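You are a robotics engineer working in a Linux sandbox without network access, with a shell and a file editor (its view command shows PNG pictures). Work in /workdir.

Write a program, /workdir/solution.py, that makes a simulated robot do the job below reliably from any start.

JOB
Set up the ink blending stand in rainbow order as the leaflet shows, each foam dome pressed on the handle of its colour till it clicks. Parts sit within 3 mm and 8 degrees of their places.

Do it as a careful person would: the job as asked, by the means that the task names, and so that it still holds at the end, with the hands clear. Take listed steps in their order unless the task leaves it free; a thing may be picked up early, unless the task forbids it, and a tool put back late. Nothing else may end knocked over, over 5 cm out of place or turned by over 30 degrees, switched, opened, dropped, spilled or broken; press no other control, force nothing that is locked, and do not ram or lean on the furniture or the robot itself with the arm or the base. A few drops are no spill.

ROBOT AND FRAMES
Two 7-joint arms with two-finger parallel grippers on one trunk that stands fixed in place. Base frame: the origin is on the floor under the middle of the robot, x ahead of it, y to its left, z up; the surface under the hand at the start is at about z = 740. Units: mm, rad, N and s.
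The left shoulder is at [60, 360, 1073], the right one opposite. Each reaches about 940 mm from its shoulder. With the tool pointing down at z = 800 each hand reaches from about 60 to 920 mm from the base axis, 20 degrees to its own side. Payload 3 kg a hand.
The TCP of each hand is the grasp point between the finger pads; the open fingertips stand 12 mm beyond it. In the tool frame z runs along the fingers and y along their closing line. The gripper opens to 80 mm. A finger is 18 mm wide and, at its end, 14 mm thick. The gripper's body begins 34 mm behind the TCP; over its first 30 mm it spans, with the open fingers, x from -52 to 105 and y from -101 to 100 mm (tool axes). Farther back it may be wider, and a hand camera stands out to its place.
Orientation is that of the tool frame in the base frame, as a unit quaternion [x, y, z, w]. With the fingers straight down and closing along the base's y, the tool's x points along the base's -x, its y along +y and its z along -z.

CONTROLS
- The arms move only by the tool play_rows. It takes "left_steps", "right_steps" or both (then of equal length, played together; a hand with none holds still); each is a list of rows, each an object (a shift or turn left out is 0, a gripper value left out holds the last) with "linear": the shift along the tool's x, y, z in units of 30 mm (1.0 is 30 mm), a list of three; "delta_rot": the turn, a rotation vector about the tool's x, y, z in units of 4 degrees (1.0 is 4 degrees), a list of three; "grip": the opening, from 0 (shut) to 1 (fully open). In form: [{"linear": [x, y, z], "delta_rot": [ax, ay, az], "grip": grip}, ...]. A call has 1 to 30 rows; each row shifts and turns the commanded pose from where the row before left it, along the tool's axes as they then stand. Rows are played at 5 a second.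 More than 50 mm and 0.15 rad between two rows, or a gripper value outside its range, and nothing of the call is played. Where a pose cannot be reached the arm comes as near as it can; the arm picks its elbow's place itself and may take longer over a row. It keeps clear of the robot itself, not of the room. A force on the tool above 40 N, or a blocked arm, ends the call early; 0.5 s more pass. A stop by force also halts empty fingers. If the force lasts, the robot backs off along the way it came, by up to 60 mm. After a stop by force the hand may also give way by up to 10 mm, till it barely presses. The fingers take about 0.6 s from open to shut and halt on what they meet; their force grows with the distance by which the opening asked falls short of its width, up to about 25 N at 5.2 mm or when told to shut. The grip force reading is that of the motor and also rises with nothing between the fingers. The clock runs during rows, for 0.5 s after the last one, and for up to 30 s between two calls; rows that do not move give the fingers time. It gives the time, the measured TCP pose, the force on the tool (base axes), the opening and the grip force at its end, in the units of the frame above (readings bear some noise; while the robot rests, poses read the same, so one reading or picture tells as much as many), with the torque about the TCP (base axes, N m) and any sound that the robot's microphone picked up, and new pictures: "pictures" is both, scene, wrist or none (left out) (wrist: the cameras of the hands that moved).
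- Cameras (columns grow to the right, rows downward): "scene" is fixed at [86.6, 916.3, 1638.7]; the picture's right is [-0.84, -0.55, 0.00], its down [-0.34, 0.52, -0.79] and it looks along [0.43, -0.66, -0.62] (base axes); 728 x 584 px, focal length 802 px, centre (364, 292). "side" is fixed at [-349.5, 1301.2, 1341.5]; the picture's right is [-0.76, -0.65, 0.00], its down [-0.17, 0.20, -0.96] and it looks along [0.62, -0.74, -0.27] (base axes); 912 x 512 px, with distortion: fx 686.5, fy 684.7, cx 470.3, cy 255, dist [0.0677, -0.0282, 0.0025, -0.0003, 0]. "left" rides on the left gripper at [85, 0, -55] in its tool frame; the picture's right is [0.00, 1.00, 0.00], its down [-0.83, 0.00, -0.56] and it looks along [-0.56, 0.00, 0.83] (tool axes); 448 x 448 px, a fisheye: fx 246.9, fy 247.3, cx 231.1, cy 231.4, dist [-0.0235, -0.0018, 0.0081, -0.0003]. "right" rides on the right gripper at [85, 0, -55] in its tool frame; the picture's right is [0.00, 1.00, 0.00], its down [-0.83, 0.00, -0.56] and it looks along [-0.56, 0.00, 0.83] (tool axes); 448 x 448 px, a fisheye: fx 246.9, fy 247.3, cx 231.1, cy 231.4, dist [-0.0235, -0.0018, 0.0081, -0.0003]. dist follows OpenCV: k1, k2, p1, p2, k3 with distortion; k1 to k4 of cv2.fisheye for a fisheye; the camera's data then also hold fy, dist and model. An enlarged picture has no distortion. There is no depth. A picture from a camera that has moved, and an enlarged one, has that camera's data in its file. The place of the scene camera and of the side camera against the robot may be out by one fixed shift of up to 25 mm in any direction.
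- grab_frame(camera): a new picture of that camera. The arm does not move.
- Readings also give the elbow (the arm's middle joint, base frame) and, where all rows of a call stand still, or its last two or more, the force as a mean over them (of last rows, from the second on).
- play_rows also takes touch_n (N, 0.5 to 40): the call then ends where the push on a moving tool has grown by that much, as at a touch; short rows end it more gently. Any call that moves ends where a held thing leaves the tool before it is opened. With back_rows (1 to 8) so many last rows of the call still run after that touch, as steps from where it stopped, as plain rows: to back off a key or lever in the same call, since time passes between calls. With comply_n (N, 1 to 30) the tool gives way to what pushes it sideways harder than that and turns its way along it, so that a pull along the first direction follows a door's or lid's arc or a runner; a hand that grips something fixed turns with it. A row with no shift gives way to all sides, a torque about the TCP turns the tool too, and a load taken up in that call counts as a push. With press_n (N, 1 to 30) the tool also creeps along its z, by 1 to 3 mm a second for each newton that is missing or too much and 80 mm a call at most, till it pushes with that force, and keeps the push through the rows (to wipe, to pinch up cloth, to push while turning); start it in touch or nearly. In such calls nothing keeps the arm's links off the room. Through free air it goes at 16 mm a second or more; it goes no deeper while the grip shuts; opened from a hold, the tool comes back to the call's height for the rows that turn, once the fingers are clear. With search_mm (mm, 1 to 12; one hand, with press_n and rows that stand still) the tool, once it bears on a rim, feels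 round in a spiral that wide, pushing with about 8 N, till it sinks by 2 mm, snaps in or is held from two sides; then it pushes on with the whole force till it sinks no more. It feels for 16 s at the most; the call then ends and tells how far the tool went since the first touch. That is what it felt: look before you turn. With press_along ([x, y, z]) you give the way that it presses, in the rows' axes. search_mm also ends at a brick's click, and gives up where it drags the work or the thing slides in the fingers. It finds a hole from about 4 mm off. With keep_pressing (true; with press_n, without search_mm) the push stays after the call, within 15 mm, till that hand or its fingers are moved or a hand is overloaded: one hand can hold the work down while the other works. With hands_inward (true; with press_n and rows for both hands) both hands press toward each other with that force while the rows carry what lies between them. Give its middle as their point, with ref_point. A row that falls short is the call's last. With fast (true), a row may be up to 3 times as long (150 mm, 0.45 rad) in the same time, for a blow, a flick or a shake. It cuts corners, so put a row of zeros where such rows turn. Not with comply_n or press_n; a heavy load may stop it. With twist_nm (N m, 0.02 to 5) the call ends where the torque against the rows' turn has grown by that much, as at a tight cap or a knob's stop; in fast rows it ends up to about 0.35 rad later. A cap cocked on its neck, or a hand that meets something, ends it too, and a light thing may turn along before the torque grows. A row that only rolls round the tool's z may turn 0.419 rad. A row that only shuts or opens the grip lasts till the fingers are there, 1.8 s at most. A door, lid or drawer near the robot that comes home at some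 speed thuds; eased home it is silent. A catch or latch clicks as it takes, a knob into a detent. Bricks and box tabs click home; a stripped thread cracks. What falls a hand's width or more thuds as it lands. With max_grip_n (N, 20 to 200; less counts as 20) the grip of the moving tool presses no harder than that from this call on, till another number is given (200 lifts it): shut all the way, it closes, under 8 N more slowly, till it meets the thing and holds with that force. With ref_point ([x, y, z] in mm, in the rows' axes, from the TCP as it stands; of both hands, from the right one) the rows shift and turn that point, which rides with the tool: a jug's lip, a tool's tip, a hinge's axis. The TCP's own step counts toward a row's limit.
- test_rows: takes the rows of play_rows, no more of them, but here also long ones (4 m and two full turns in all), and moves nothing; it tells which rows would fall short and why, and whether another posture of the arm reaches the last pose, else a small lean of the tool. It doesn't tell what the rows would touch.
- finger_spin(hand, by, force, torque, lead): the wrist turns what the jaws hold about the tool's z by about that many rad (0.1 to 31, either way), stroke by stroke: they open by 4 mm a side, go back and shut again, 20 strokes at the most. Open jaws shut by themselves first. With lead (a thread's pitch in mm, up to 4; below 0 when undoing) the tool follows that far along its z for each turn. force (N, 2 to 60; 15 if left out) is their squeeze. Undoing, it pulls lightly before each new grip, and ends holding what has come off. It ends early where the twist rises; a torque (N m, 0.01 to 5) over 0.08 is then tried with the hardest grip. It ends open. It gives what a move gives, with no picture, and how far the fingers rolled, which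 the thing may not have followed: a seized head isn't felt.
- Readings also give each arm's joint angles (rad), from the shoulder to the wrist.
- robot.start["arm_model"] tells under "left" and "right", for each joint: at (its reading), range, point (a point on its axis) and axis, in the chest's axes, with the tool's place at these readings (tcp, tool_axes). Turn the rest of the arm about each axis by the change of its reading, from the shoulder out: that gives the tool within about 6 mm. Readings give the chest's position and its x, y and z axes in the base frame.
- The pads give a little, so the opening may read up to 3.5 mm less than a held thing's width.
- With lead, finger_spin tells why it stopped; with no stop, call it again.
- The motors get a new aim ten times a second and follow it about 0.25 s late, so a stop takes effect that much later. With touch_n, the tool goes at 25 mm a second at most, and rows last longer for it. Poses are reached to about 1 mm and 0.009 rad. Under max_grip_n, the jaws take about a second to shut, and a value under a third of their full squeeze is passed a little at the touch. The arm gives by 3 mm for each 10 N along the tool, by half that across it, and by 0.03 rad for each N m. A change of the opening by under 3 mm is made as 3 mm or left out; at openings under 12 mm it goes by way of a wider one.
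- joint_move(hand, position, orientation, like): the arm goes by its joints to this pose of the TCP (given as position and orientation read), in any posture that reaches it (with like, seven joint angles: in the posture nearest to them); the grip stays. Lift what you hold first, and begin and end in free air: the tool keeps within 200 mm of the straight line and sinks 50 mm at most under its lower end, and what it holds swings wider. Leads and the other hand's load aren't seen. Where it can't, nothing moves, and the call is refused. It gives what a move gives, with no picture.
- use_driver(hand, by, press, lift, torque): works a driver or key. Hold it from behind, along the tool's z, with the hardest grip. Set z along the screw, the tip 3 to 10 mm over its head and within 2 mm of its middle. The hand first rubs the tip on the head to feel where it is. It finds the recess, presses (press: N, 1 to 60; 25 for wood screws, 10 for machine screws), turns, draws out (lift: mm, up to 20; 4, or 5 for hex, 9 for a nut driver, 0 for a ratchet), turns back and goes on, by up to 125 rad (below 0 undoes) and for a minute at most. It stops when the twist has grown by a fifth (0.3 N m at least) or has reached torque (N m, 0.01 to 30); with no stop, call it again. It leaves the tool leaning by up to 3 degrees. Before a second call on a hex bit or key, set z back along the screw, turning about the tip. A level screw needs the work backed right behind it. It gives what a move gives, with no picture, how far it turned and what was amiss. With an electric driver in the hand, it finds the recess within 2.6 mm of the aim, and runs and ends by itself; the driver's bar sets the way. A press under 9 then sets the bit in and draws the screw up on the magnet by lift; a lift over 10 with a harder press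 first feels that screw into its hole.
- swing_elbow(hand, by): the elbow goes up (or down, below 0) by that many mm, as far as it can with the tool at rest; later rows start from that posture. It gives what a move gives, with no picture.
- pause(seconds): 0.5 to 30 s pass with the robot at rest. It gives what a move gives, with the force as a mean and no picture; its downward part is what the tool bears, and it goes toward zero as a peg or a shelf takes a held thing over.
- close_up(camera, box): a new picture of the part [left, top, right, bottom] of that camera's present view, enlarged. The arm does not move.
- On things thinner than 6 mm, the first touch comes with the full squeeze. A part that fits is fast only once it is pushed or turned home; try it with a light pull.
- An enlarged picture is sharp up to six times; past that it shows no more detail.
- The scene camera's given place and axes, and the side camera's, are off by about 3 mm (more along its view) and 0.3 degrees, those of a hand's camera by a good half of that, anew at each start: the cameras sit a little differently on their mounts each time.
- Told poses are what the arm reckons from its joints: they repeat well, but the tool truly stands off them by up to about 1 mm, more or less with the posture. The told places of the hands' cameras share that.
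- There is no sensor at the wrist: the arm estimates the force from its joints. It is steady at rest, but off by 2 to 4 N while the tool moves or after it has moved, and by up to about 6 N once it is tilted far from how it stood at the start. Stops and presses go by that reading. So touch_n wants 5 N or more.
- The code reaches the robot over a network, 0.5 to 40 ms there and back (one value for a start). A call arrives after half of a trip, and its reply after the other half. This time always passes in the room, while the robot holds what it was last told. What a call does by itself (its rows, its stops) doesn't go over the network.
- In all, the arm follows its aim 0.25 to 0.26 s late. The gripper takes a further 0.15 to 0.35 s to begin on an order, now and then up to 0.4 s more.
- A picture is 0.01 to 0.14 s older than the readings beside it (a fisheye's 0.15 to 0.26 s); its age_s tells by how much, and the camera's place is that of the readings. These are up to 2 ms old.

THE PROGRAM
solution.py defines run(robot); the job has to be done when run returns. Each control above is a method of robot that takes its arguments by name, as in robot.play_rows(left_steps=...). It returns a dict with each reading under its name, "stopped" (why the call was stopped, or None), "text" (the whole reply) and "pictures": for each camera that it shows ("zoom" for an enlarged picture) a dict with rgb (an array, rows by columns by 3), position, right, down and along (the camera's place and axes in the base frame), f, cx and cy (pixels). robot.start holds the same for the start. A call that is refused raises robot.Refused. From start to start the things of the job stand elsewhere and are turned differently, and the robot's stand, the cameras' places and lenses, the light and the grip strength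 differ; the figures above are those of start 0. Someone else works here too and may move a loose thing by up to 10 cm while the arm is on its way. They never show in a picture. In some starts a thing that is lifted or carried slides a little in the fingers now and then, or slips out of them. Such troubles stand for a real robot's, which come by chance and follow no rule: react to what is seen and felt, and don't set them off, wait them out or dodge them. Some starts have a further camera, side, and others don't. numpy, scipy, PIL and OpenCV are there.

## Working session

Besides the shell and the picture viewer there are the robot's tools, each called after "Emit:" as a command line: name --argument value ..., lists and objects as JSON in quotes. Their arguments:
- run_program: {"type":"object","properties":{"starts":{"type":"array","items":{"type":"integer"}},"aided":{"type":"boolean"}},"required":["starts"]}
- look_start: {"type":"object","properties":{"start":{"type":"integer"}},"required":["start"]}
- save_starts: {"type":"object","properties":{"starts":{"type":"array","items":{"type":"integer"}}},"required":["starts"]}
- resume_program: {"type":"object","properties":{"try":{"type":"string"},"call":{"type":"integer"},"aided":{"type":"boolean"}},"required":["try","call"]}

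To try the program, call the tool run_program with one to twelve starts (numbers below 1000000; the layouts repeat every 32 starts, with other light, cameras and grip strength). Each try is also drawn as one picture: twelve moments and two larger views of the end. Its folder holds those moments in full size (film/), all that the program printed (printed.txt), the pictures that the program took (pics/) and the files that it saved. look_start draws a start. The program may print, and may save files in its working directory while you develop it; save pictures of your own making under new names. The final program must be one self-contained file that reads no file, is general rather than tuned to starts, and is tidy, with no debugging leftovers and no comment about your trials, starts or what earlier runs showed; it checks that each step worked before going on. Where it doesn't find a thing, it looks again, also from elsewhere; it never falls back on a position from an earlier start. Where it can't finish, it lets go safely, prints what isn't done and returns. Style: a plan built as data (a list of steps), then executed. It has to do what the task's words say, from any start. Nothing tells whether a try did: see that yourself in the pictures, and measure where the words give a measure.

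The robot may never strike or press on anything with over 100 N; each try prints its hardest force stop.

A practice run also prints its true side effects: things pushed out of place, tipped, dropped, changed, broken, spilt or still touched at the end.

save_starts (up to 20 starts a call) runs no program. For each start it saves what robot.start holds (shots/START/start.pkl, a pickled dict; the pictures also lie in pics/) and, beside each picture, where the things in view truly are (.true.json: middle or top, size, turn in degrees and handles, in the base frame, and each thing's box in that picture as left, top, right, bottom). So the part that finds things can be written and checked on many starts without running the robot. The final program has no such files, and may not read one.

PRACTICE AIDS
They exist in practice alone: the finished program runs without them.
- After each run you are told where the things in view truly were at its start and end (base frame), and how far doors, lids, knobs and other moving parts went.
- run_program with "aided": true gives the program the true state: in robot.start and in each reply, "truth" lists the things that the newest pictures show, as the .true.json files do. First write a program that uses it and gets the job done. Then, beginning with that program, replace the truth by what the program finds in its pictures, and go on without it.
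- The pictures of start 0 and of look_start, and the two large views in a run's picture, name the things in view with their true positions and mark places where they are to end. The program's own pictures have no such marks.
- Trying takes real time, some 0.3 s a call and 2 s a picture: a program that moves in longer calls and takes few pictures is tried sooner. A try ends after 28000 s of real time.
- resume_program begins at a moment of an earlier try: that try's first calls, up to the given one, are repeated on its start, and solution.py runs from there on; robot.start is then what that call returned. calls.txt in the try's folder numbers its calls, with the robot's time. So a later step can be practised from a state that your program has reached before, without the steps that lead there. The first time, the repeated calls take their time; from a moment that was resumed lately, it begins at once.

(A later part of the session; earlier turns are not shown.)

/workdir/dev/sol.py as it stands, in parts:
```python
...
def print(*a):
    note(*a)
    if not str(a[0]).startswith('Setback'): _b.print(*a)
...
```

Emit:
run_program --starts '[2048,2049,2050,2051,2052,2053,2054,2055,2056,2057]'

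```text
start 2048: the program ran to its end; ended at 715 s after 584 calls; force stops 0; side effects: none; picture: runs/031_start2048/film.png
truly, at the start (base frame, mm): blending stand middle [571.0, -97.0, 754.0], turned 179.0 degrees; blending ink middle [870.0, -477.0, 752.0], turned -58.0 degrees; blending handle middle [625.0, 225.0, 783.0], turned -137.0 degrees; blending ink middle [615.0, -428.0, 761.0], turned -30.0 degrees; blending handle middle [777.0, 415.0, 774.0], turned 91.0 degrees; blending ink middle [536.0, -543.0, 752.0], turned -32.0 degrees; blending handle middle [677.0, 288.0, 783.0], turned -90.0 degrees; blending ink middle [696.0, -473.0, 761.0], turned 165.0 degrees; blending handle middle [669.0, 54.0, 774.0], turned -89.0 degrees; blending ink middle [541.0, -213.0, 752.0], turned -135.0 degrees; blending handle middle [677.0, 220.0, 783.0], turned -90.0 degrees; blending ink middle [714.0, -342.0, 761.0], turned 18.0 degrees; blending handle middle [664.0, 360.0, 774.0], turned -112.0 degrees; foam dome middle [525.0, -364.0, 751.0], turned 83.0 degrees; foam dome middle [863.0, 249.0, 751.0], turned 28.0 degrees; foam dome middle [600.0, -332.0, 760.0], turned -90.0 degrees
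truly, at the end (base frame, mm): blending stand middle [571.0, -97.0, 754.0], turned 179.0 degrees; blending ink middle [701.0, -65.0, 762.0], turned -1.0 degrees; blending handle middle [700.0, -133.0, 782.0], turned -163.0 degrees; blending ink middle [649.0, -64.0, 762.0], turned -91.0 degrees; blending handle middle [648.0, -132.0, 782.0], turned 65.0 degrees; blending ink middle [597.0, -64.0, 762.0], turned 0.0 degrees; blending handle middle [596.0, -132.0, 782.0], turned -130.0 degrees; blending ink middle [545.0, -63.0, 762.0], turned -180.0 degrees; blending handle middle [544.0, -131.0, 782.0], turned -95.0 degrees; blending ink middle [493.0, -62.0, 762.0], turned -89.0 degrees; blending handle middle [492.0, -130.0, 782.0], turned -128.0 degrees; blending ink middle [441.0, -61.0, 762.0], turned -1.0 degrees; blending handle middle [440.0, -129.0, 782.0], turned -161.0 degrees; foam dome middle [700.0, -133.0, 822.0], turned 96.0 degrees; foam dome middle [648.0, -132.0, 822.0], turned -1.0 degrees; foam dome middle [596.0, -132.0, 822.0], turned -72.0 degrees
All parts are in their places.

start 2049: the program ran to its end; ended at 800 s after 621 calls; force stops 0; side effects: none; picture: runs/031_start2049/film.png
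truly, at the start (base frame, mm): blending stand middle [604.0, -223.0, 754.0], turned 176.0 degrees; blending ink middle [775.0, -527.0, 761.0], turned 58.0 degrees; blending handle middle [631.0, 30.0, 783.0], turned 102.0 degrees; blending ink middle [633.0, -550.0, 761.0], turned 36.0 degrees; blending handle middle [741.0, 308.0, 774.0], turned 173.0 degrees; blending ink middle [754.0, -736.0, 752.0], turned 178.0 degrees; blending handle middle [677.0, 188.0, 783.0], turned -90.0 degrees; blending ink middle [679.0, -427.0, 761.0], turned 20.0 degrees; blending handle middle [515.0, -73.0, 774.0], turned -76.0 degrees; blending ink middle [873.0, -700.0, 752.0], turned 129.0 degrees; blending handle middle [650.0, 137.0, 783.0], turned 35.0 degrees; blending ink middle [686.0, -484.0, 761.0], turned -92.0 degrees; blending handle middle [935.0, 139.0, 774.0], turned 156.0 degrees; foam dome middle [526.0, -427.0, 751.0], turned -51.0 degrees; foam dome middle [578.0, -87.0, 751.0], turned -109.0 degrees; foam dome middle [611.0, -394.0, 760.0], turned -27.0 degrees
truly, at the end (base frame, mm): blending stand middle [605.0, -223.0, 754.0], turned 176.0 degrees; blending ink middle [737.0, -198.0, 762.0], turned 176.0 degrees; blending handle middle [732.0, -266.0, 782.0], turned 73.0 degrees; blending ink middle [685.0, -195.0, 762.0], turned -3.0 degrees; blending handle middle [680.0, -263.0, 782.0], turned 100.0 degrees; blending ink middle [633.0, -191.0, 762.0], turned -93.0 degrees; blending handle middle [628.0, -259.0, 782.0], turned 166.0 degrees; blending ink middle [581.0, -188.0, 762.0], turned 85.0 degrees; blending handle middle [576.0, -256.0, 782.0], turned -100.0 degrees; blending ink middle [529.0, -185.0, 762.0], turned 176.0 degrees;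 blending handle middle [525.0, -252.0, 782.0], turned 6.0 degrees; blending ink middle [478.0, -180.0, 762.0], turned -94.0 degrees; blending handle middle [473.0, -249.0, 782.0], turned 176.0 degrees; foam dome middle [732.0, -266.0, 822.0], turned -41.0 degrees; foam dome middle [680.0, -263.0, 822.0], turned -127.0 degrees; foam dome middle [628.0, -259.0, 822.0], turned 14.0 degrees
All parts are in their places.

start 2050: the program ran to its end; ended at 822 s after 646 calls; force stops 0; side effects: none; picture: runs/031_start2050/film.png
truly, at the start (base frame, mm): blending stand middle [573.0, -84.0, 754.0], turned -10.0 degrees; blending ink middle [703.0, -255.0, 752.0], turned -128.0 degrees; blending handle middle [605.0, 109.0, 783.0], turned 110.0 degrees; blending ink middle [673.0, -522.0, 761.0], turned -90.0 degrees; blending handle middle [793.0, 302.0, 774.0], turned 151.0 degrees; blending ink middle [559.0, -559.0, 761.0], turned -136.0 degrees; blending handle middle [677.0, 238.0, 783.0], turned -90.0 degrees; blending ink middle [688.0, -380.0, 761.0], turned -91.0 degrees; blending handle middle [740.0, 21.0, 754.0], turned -168.0 degrees; blending ink middle [726.0, -582.0, 757.0], turned 51.0 degrees; blending handle middle [622.0, 168.0, 783.0], turned -107.0 degrees; blending ink middle [673.0, -450.0, 761.0], turned -92.0 degrees; blending handle middle [907.0, 166.0, 774.0], turned -89.0 degrees; foam dome middle [599.0, -456.0, 760.0], turned -8.0 degrees; foam dome middle [653.0, 295.0, 757.0], turned 71.0 degrees; foam dome middle [520.0, -465.0, 751.0], turned -123.0 degrees
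truly, at the end (base frame, mm): blending stand middle [573.0, -84.0, 754.0], turned -10.0 degrees; blending ink middle [439.0, -95.0, 762.0], turned -100.0 degrees; blending handle middle [451.0, -27.0, 782.0], turned 108.0 degrees; blending ink middle [490.0, -104.0, 762.0], turned -100.0 degrees; blending handle middle [502.0, -36.0, 782.0], turned 127.0 degrees; blending ink middle [541.0, -112.0, 762.0], turned -101.0 degrees; blending handle middle [554.0, -46.0, 782.0], turned -113.0 degrees; blending ink middle [593.0, -122.0, 762.0], turned -101.0 degrees; blending handle middle [605.0, -55.0, 782.0], turned -131.0 degrees; blending ink middle [643.0, -130.0, 762.0], turned 170.0 degrees; blending handle middle [656.0, -64.0, 782.0], turned -118.0 degrees; blending ink middle [696.0, -140.0, 762.0], turned -10.0 degrees; blending handle middle [707.0, -73.0, 782.0], turned -72.0 degrees; foam dome middle [451.0, -27.0, 822.0], turned 39.0 degrees; foam dome middle [502.0, -36.0, 822.0], turned 9.0 degrees; foam dome middle [554.0, -46.0, 822.0], turned -91.0 degrees
All parts are in their places.

start 2051: the program ran to its end; ended at 840 s after 667 calls; force stops 0; side effects: none; picture: runs/031_start2051/film.png
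truly, at the start (base frame, mm): blending stand middle [625.0, -90.0, 754.0], turned -90.0 degrees; blending ink middle [740.0, -483.0, 761.0], turned -84.0 degrees; blending handle middle [677.0, 152.0, 783.0], turned -90.0 degrees; blending ink middle [650.0, -458.0, 761.0], turned 101.0 degrees; blending handle middle [511.0, 26.0, 774.0], turned 18.0 degrees; blending ink middle [866.0, -338.0, 752.0], turned 40.0 degrees; blending handle middle [677.0, 288.0, 783.0], turned -90.0 degrees; blending ink middle [673.0, -328.0, 761.0], turned -97.0 degrees; blending handle middle [959.0, 271.0, 774.0], turned 139.0 degrees; blending ink middle [509.0, -203.0, 752.0], turned -11.0 degrees; blending handle middle [620.0, 159.0, 783.0], turned -62.0 degrees; blending ink middle [609.0, -388.0, 761.0], turned 35.0 degrees; blending handle middle [481.0, 322.0, 774.0], turned 49.0 degrees; foam dome middle [526.0, -384.0, 751.0], turned 150.0 degrees; foam dome middle [756.0, 25.0, 751.0], turned 16.0 degrees; foam dome middle [548.0, -294.0, 758.0], turned 131.0 degrees
truly, at the end (base frame, mm): blending stand middle [625.0, -90.0, 754.0], turned -90.0 degrees; blending ink middle [590.0, 40.0, 762.0], turned -90.0 degrees; blending handle middle [659.0, 40.0, 782.0], turned -99.0 degrees; blending ink middle [591.0, -13.0, 762.0], turned -90.0 degrees; blending handle middle [659.0, -12.0, 782.0], turned 7.0 degrees; blending ink middle [591.0, -64.0, 762.0], turned 90.0 degrees; blending handle middle [660.0, -64.0, 782.0], turned -120.0 degrees; blending ink middle [591.0, -116.0, 762.0], turned -180.0 degrees; blending handle middle [659.0, -116.0, 782.0], turned 57.0 degrees; blending ink middle [591.0, -167.0, 762.0], turned 0.0 degrees; blending handle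 middle [659.0, -168.0, 782.0], turned -84.0 degrees; blending ink middle [591.0, -220.0, 762.0], turned 90.0 degrees; blending handle middle [659.0, -220.0, 782.0], turned 19.0 degrees; foam dome middle [659.0, 40.0, 822.0], turned -180.0 degrees; foam dome middle [659.0, -12.0, 822.0], turned 2.0 degrees; foam dome middle [660.0, -64.0, 822.0], turned 163.0 degrees
Setback: the right arm did not get there: stopped in row 4 (right hand): the held thing left the tool; the commanded pose is now the measured one
Setback: the green ink has left the fingers
Setback: the right arm did not get there: stopped in row 6 (right hand): the held thing left the tool; the commanded pose is now the measured one
Setback: the green ink has left the fingers
All parts are in their places.

start 2052: the program ran to its end; ended at 773 s after 620 calls; force stops 0; side effects: none; picture: runs/031_start2052/film.png
truly, at the start (base frame, mm): blending stand middle [596.0, -233.0, 754.0], turned -25.0 degrees; blending ink middle [761.0, -485.0, 761.0], turned 134.0 degrees; blending handle middle [664.0, 5.0, 783.0], turned -93.0 degrees; blending ink middle [712.0, -614.0, 761.0], turned -152.0 degrees; blending handle middle [855.0, 14.0, 774.0], turned 90.0 degrees; blending ink middle [723.0, -723.0, 752.0], turned 69.0 degrees; blending handle middle [671.0, 141.0, 783.0], turned -93.0 degrees; blending ink middle [643.0, -456.0, 761.0], turned 149.0 degrees; blending handle middle [706.0, 239.0, 774.0], turned -54.0 degrees; blending ink middle [785.0, -404.0, 752.0], turned 17.0 degrees; blending handle middle [624.0, 147.0, 783.0], turned 88.0 degrees; blending ink middle [619.0, -553.0, 761.0], turned -69.0 degrees; blending handle middle [763.0, 166.0, 783.0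], turned 30.0 degrees; foam dome middle [545.0, -448.0, 757.0], turned -74.0 degrees; foam dome middle [540.0, 176.0, 757.0], turned -9.0 degrees; foam dome middle [548.0, -536.0, 758.0], turned -12.0 degrees
truly, at the end (base frame, mm): blending stand middle [596.0, -233.0, 754.0], turned -25.0 degrees; blending ink middle [463.0, -209.0, 762.0], turned 155.0 degrees; blending handle middle [492.0, -147.0, 782.0], turned -101.0 degrees; blending ink middle [510.0, -231.0, 762.0], turned 155.0 degrees; blending handle middle [539.0, -169.0, 782.0], turned 23.0 degrees; blending ink middle [557.0, -252.0, 762.0], turned 155.0 degrees; blending handle middle [586.0, -191.0, 782.0], turned -115.0 degrees; blending ink middle [605.0, -274.0, 762.0], turned 155.0 degrees; blending handle middle [633.0, -213.0, 782.0], turned 126.0 degrees; blending ink middle [652.0, -296.0, 762.0], turned -25.0 degrees; blending handle middle [680.0, -235.0, 782.0], turned 45.0 degrees; blending ink middle [699.0, -318.0, 762.0], turned -26.0 degrees; blending handle middle [728.0, -256.0, 782.0], turned -38.0 degrees; foam dome middle [492.0, -147.0, 822.0], turned -40.0 degrees; foam dome middle [539.0, -169.0, 822.0], turned -33.0 degrees; foam dome middle [586.0, -191.0, 822.0], turned -9.0 degrees
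All parts are in their places.

start 2053: the program ran to its end; ended at 749 s after 620 calls; force stops 0; side effects: none; picture: runs/031_start2053/film.png
truly, at the start (base frame, mm): blending stand middle [585.0, -117.0, 754.0], turned -27.0 degrees; blending ink middle [654.0, -565.0, 752.0], turned 17.0 degrees; blending handle middle [704.0, 147.0, 783.0], turned 135.0 degrees; blending ink middle [673.0, -472.0, 761.0], turned -90.0 degrees; blending handle middle [597.0, 161.0, 783.0], turned -37.0 degrees; blending ink middle [767.0, -473.0, 761.0], turned -149.0 degrees; blending handle middle [677.0, 288.0, 783.0], turned -90.0 degrees; blending ink middle [673.0, -328.0, 761.0], turned -97.0 degrees; blending handle middle [844.0, 174.0, 774.0], turned 120.0 degrees; blending ink middle [734.0, -388.0, 761.0], turned -106.0 degrees; blending handle middle [677.0, 220.0, 783.0], turned -90.0 degrees; blending ink middle [673.0, -400.0, 761.0], turned -92.0 degrees; blending handle middle [932.0, 171.0, 774.0], turned -56.0 degrees; foam dome middle [575.0, -454.0, 760.0], turned -117.0 degrees; foam dome middle [609.0, 71.0, 751.0], turned 98.0 degrees; foam dome middle [590.0, -295.0, 760.0], turned 10.0 degrees
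truly, at the end (base frame, mm): blending stand middle [585.0, -117.0, 754.0], turned -27.0 degrees; blending ink middle [455.0, -88.0, 762.0], turned 63.0 degrees; blending handle middle [485.0, -27.0, 782.0], turned 107.0 degrees; blending ink middle [501.0, -111.0, 762.0], turned -117.0 degrees; blending handle middle [531.0, -52.0, 782.0], turned -60.0 degrees; blending ink middle [547.0, -136.0, 762.0], turned -117.0 degrees; blending handle middle [578.0, -75.0, 782.0], turned -124.0 degrees; blending ink middle [593.0, -160.0, 762.0], turned -118.0 degrees; blending handle middle [624.0, -99.0, 782.0], turned 95.0 degrees; blending ink middle [639.0, -184.0, 762.0], turned -116.0 degrees; blending handle middle [670.0, -122.0, 782.0], turned -126.0 degrees; blending ink middle [685.0, -208.0, 762.0], turned -117.0 degrees; blending handle middle [716.0, -147.0, 782.0], turned -133.0 degrees; foam dome middle [485.0, -27.0, 822.0], turned -71.0 degrees; foam dome middle [531.0, -52.0, 822.0], turned 89.0 degrees; foam dome middle [578.0, -75.0, 822.0], turned 10.0 degrees
Setback: the left arm did not get there: stopped in row 5 (left hand): the held thing left the tool; the commanded pose is now the measured one
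Setback: the blue handle has left the fingers
All parts are in their places.

start 2054: the program ran to its end; ended at 825 s after 643 calls; force stops 0; side effects: none; picture: runs/031_start2054/film.png
truly, at the start (base frame, mm): blending stand middle [623.0, -102.0, 754.0], turned 12.0 degrees; blending ink middle [839.0, -499.0, 757.0], turned 85.0 degrees; blending handle middle [741.0, 173.0, 783.0], turned -85.0 degrees; blending ink middle [723.0, -472.0, 761.0], turned -90.0 degrees; blending handle middle [694.0, 387.0, 754.0], turned -28.0 degrees; blending ink middle [699.0, -586.0, 752.0], turned -18.0 degrees; blending handle middle [729.0, 308.0, 783.0], turned -85.0 degrees; blending ink middle [697.0, -312.0, 761.0], turned -132.0 degrees; blending handle middle [858.0, 347.0, 754.0], turned 131.0 degrees; blending ink middle [549.0, -511.0, 752.0], turned 113.0 degrees; blending handle middle [735.0, 241.0, 783.0], turned -85.0 degrees; blending ink middle [722.0, -378.0, 761.0], turned -47.0 degrees; blending handle middle [827.0, 261.0, 783.0], turned -148.0 degrees; foam dome middle [592.0, -432.0, 756.0], turned -97.0 degrees; foam dome middle [798.0, 44.0, 751.0], turned -139.0 degrees; foam dome middle [630.0, -338.0, 760.0], turned 58.0 degrees
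truly, at the end (base frame, mm): blending stand middle [623.0, -102.0, 754.0], turned 12.0 degrees; blending ink middle [503.0, -163.0, 762.0], turned -168.0 degrees; blending handle middle [489.0, -97.0, 782.0], turned -116.0 degrees; blending ink middle [554.0, -153.0, 762.0], turned 12.0 degrees; blending handle middle [539.0, -85.0, 782.0], turned -149.0 degrees; blending ink middle [605.0, -140.0, 762.0], turned 102.0 degrees; blending handle middle [590.0, -75.0, 782.0], turned -86.0 degrees; blending ink middle [656.0, -130.0, 762.0], turned -77.0 degrees; blending handle middle [641.0, -63.0, 782.0], turned 72.0 degrees; blending ink middle [706.0, -119.0, 762.0], turned -168.0 degrees; blending handle middle [692.0, -53.0, 782.0], turned -85.0 degrees; blending ink middle [757.0, -108.0, 762.0], turned 11.0 degrees; blending handle middle [743.0, -41.0, 782.0], turned -174.0 degrees; foam dome middle [489.0, -97.0, 822.0], turned -53.0 degrees; foam dome middle [539.0, -85.0, 822.0], turned -159.0 degrees; foam dome middle [590.0, -75.0, 822.0], turned 112.0 degrees
All parts are in their places.

start 2055: the program ran to its end; ended at 935 s after 709 calls; force stops 0; side effects: none; picture: runs/031_start2055/film.png
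truly, at the start (base frame, mm): blending stand middle [618.0, -365.0, 754.0], turned 5.0 degrees; blending ink middle [672.0, -840.0, 752.0], turned 92.0 degrees; blending handle middle [712.0, -52.0, 783.0], turned -163.0 degrees; blending ink middle [673.0, -672.0, 761.0], turned -90.0 degrees; blending handle middle [668.0, -158.0, 774.0], turned 41.0 degrees; blending ink middle [843.0, -780.0, 752.0], turned 70.0 degrees; blending handle middle [712.0, 87.0, 783.0], turned 94.0 degrees; blending ink middle [670.0, -513.0, 761.0], turned -98.0 degrees; blending handle middle [810.0, 69.0, 754.0], turned -134.0 degrees; blending ink middle [786.0, -540.0, 758.0], turned 122.0 degrees; blending handle middle [614.0, 97.0, 783.0], turned -74.0 degrees; blending ink middle [678.0, -614.0, 761.0], turned 52.0 degrees; blending handle middle [831.0, 192.0, 774.0], turned 103.0 degrees; foam dome middle [600.0, -668.0, 760.0], turned -90.0 degrees; foam dome middle [472.0, -186.0, 751.0], turned -82.0 degrees; foam dome middle [544.0, -574.0, 757.0], turned -65.0 degrees
truly, at the end (base frame, mm): blending stand middle [618.0, -365.0, 754.0], turned 5.0 degrees; blending ink middle [492.0, -411.0, 762.0], turned 95.0 degrees; blending handle middle [485.0, -343.0, 782.0], turned 169.0 degrees; blending ink middle [543.0, -406.0, 762.0], turned 4.0 degrees; blending handle middle [537.0, -338.0, 782.0], turned 27.0 degrees; blending ink middle [594.0, -401.0, 762.0], turned -85.0 degrees; blending handle middle [589.0, -333.0, 782.0], turned 66.0 degrees; blending ink middle [647.0, -397.0, 762.0], turned -85.0 degrees; blending handle middle [641.0, -329.0, 782.0], turned 63.0 degrees; blending ink middle [698.0, -392.0, 762.0], turned 95.0 degrees; blending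 handle middle [692.0, -324.0, 782.0], turned -112.0 degrees; blending ink middle [751.0, -387.0, 762.0], turned 95.0 degrees; blending handle middle [744.0, -319.0, 782.0], turned 32.0 degrees; foam dome middle [485.0, -343.0, 822.0], turned -53.0 degrees; foam dome middle [537.0, -338.0, 822.0], turned -106.0 degrees; foam dome middle [589.0, -333.0, 822.0], turned -34.0 degrees
All parts are in their places.

start 2056: the program ran to its end; ended at 889 s after 693 calls; force stops 0; side effects: none; picture: runs/031_start2056/film.png
truly, at the start (base frame, mm): blending stand middle [635.0, -159.0, 754.0], turned -180.0 degrees; blending ink middle [562.0, -541.0, 752.0], turned -14.0 degrees; blending handle middle [702.0, 158.0, 783.0], turned -86.0 degrees; blending ink middle [759.0, -466.0, 761.0], turned -140.0 degrees; blending handle middle [736.0, -24.0, 774.0], turned -160.0 degrees; blending ink middle [883.0, -590.0, 752.0], turned -54.0 degrees; blending handle middle [693.0, 293.0, 783.0], turned -86.0 degrees; blending ink middle [723.0, -328.0, 761.0], turned -97.0 degrees; blending handle middle [592.0, 368.0, 754.0], turned 0.0 degrees; blending ink middle [715.0, -601.0, 752.0], turned -94.0 degrees; blending handle middle [697.0, 225.0, 783.0], turned -86.0 degrees; blending ink middle [693.0, -462.0, 761.0], turned 134.0 degrees; blending handle middle [953.0, 218.0, 774.0], turned -6.0 degrees; foam dome middle [651.0, -401.0, 760.0], turned -131.0 degrees; foam dome middle [801.0, 333.0, 757.0], turned 61.0 degrees; foam dome middle [636.0, -317.0, 760.0], turned -67.0 degrees
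truly, at the end (base frame, mm): blending stand middle [635.0, -159.0, 754.0], turned 180.0 degrees; blending ink middle [765.0, -125.0, 762.0], turned 0.0 degrees; blending handle middle [765.0, -193.0, 782.0], turned -110.0 degrees; blending ink middle [713.0, -124.0, 762.0], turned 180.0 degrees; blending handle middle [713.0, -193.0, 782.0], turned -169.0 degrees; blending ink middle [661.0, -124.0, 762.0], turned 0.0 degrees; blending handle middle [660.0, -193.0, 782.0], turned 90.0 degrees; blending ink middle [609.0, -125.0, 762.0], turned -90.0 degrees; blending handle middle [609.0, -193.0, 782.0], turned 105.0 degrees; blending ink middle [557.0, -125.0, 762.0], turned 0.0 degrees; blending handle middle [557.0, -193.0, 782.0], turned -92.0 degrees; blending ink middle [504.0, -125.0, 762.0], turned 180.0 degrees; blending handle middle [505.0, -193.0, 782.0], turned 15.0 degrees; foam dome middle [765.0, -193.0, 822.0], turned -114.0 degrees; foam dome middle [713.0, -193.0, 822.0], turned 36.0 degrees; foam dome middle [660.0, -193.0, 822.0], turned -54.0 degrees
All parts are in their places.

start 2057: the program ran to its end; ended at 938 s after 718 calls; force stops 0; side effects: none; picture: runs/031_start2057/film.png
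truly, at the start (base frame, mm): blending stand middle [615.0, -187.0, 754.0], turned -88.0 degrees; blending ink middle [691.0, -670.0, 752.0], turned -161.0 degrees; blending handle middle [612.0, 127.0, 783.0], turned -60.0 degrees; blending ink middle [718.0, -552.0, 761.0], turned -37.0 degrees; blending handle middle [864.0, 270.0, 774.0], turned -139.0 degrees; blending ink middle [768.0, -401.0, 761.0], turned -143.0 degrees; blending handle middle [677.0, 188.0, 783.0], turned -90.0 degrees; blending ink middle [631.0, -449.0, 761.0], turned 177.0 degrees; blending handle middle [742.0, -29.0, 754.0], turned 167.0 degrees; blending ink middle [833.0, -578.0, 752.0], turned -178.0 degrees; blending handle middle [631.0, 31.0, 783.0], turned -108.0 degrees; blending ink middle [692.0, -485.0, 761.0], turned -59.0 degrees; blending handle middle [710.0, 285.0, 774.0], turned -57.0 degrees; foam dome middle [563.0, -558.0, 760.0], turned 171.0 degrees; foam dome middle [530.0, 237.0, 751.0], turned 93.0 degrees; foam dome middle [567.0, -398.0, 760.0], turned 53.0 degrees
truly, at the end (base frame, mm): blending stand middle [615.0, -187.0, 754.0], turned -88.0 degrees; blending ink middle [577.0, -58.0, 762.0], turned -88.0 degrees; blending handle middle [645.0, -56.0, 782.0], turned -78.0 degrees; blending ink middle [579.0, -111.0, 762.0], turned 2.0 degrees; blending handle middle [647.0, -107.0, 782.0], turned -168.0 degrees; blending ink middle [580.0, -163.0, 762.0], turned -88.0 degrees; blending handle middle [649.0, -160.0, 782.0], turned -111.0 degrees; blending ink middle [582.0, -214.0, 762.0], turned -178.0 degrees; blending handle middle [650.0, -211.0, 782.0], turned 85.0 degrees; blending ink middle [585.0, -267.0, 762.0], turned -88.0 degrees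; blending handle middle [652.0, -263.0, 782.0], turned -109.0 degrees; blending ink middle [587.0, -318.0, 762.0], turned 2.0 degrees; blending handle middle [655.0, -315.0, 782.0], turned -90.0 degrees; foam dome middle [645.0, -56.0, 822.0], turned -141.0 degrees; foam dome middle [647.0, -107.0, 822.0], turned 67.0 degrees; foam dome middle [649.0, -160.0, 822.0], turned 82.0 degrees
Setback: the left arm did not get there: stopped in row 11 (left hand): the held thing left the tool; the commanded pose is now the measured one
Setback: the purple handle has left the fingers
Setback: the left arm did not get there: stopped in row 4 (left hand): the held thing left the tool; the commanded pose is now the measured one
Setback: the green dome has left the fingers
Not done: green dome
```

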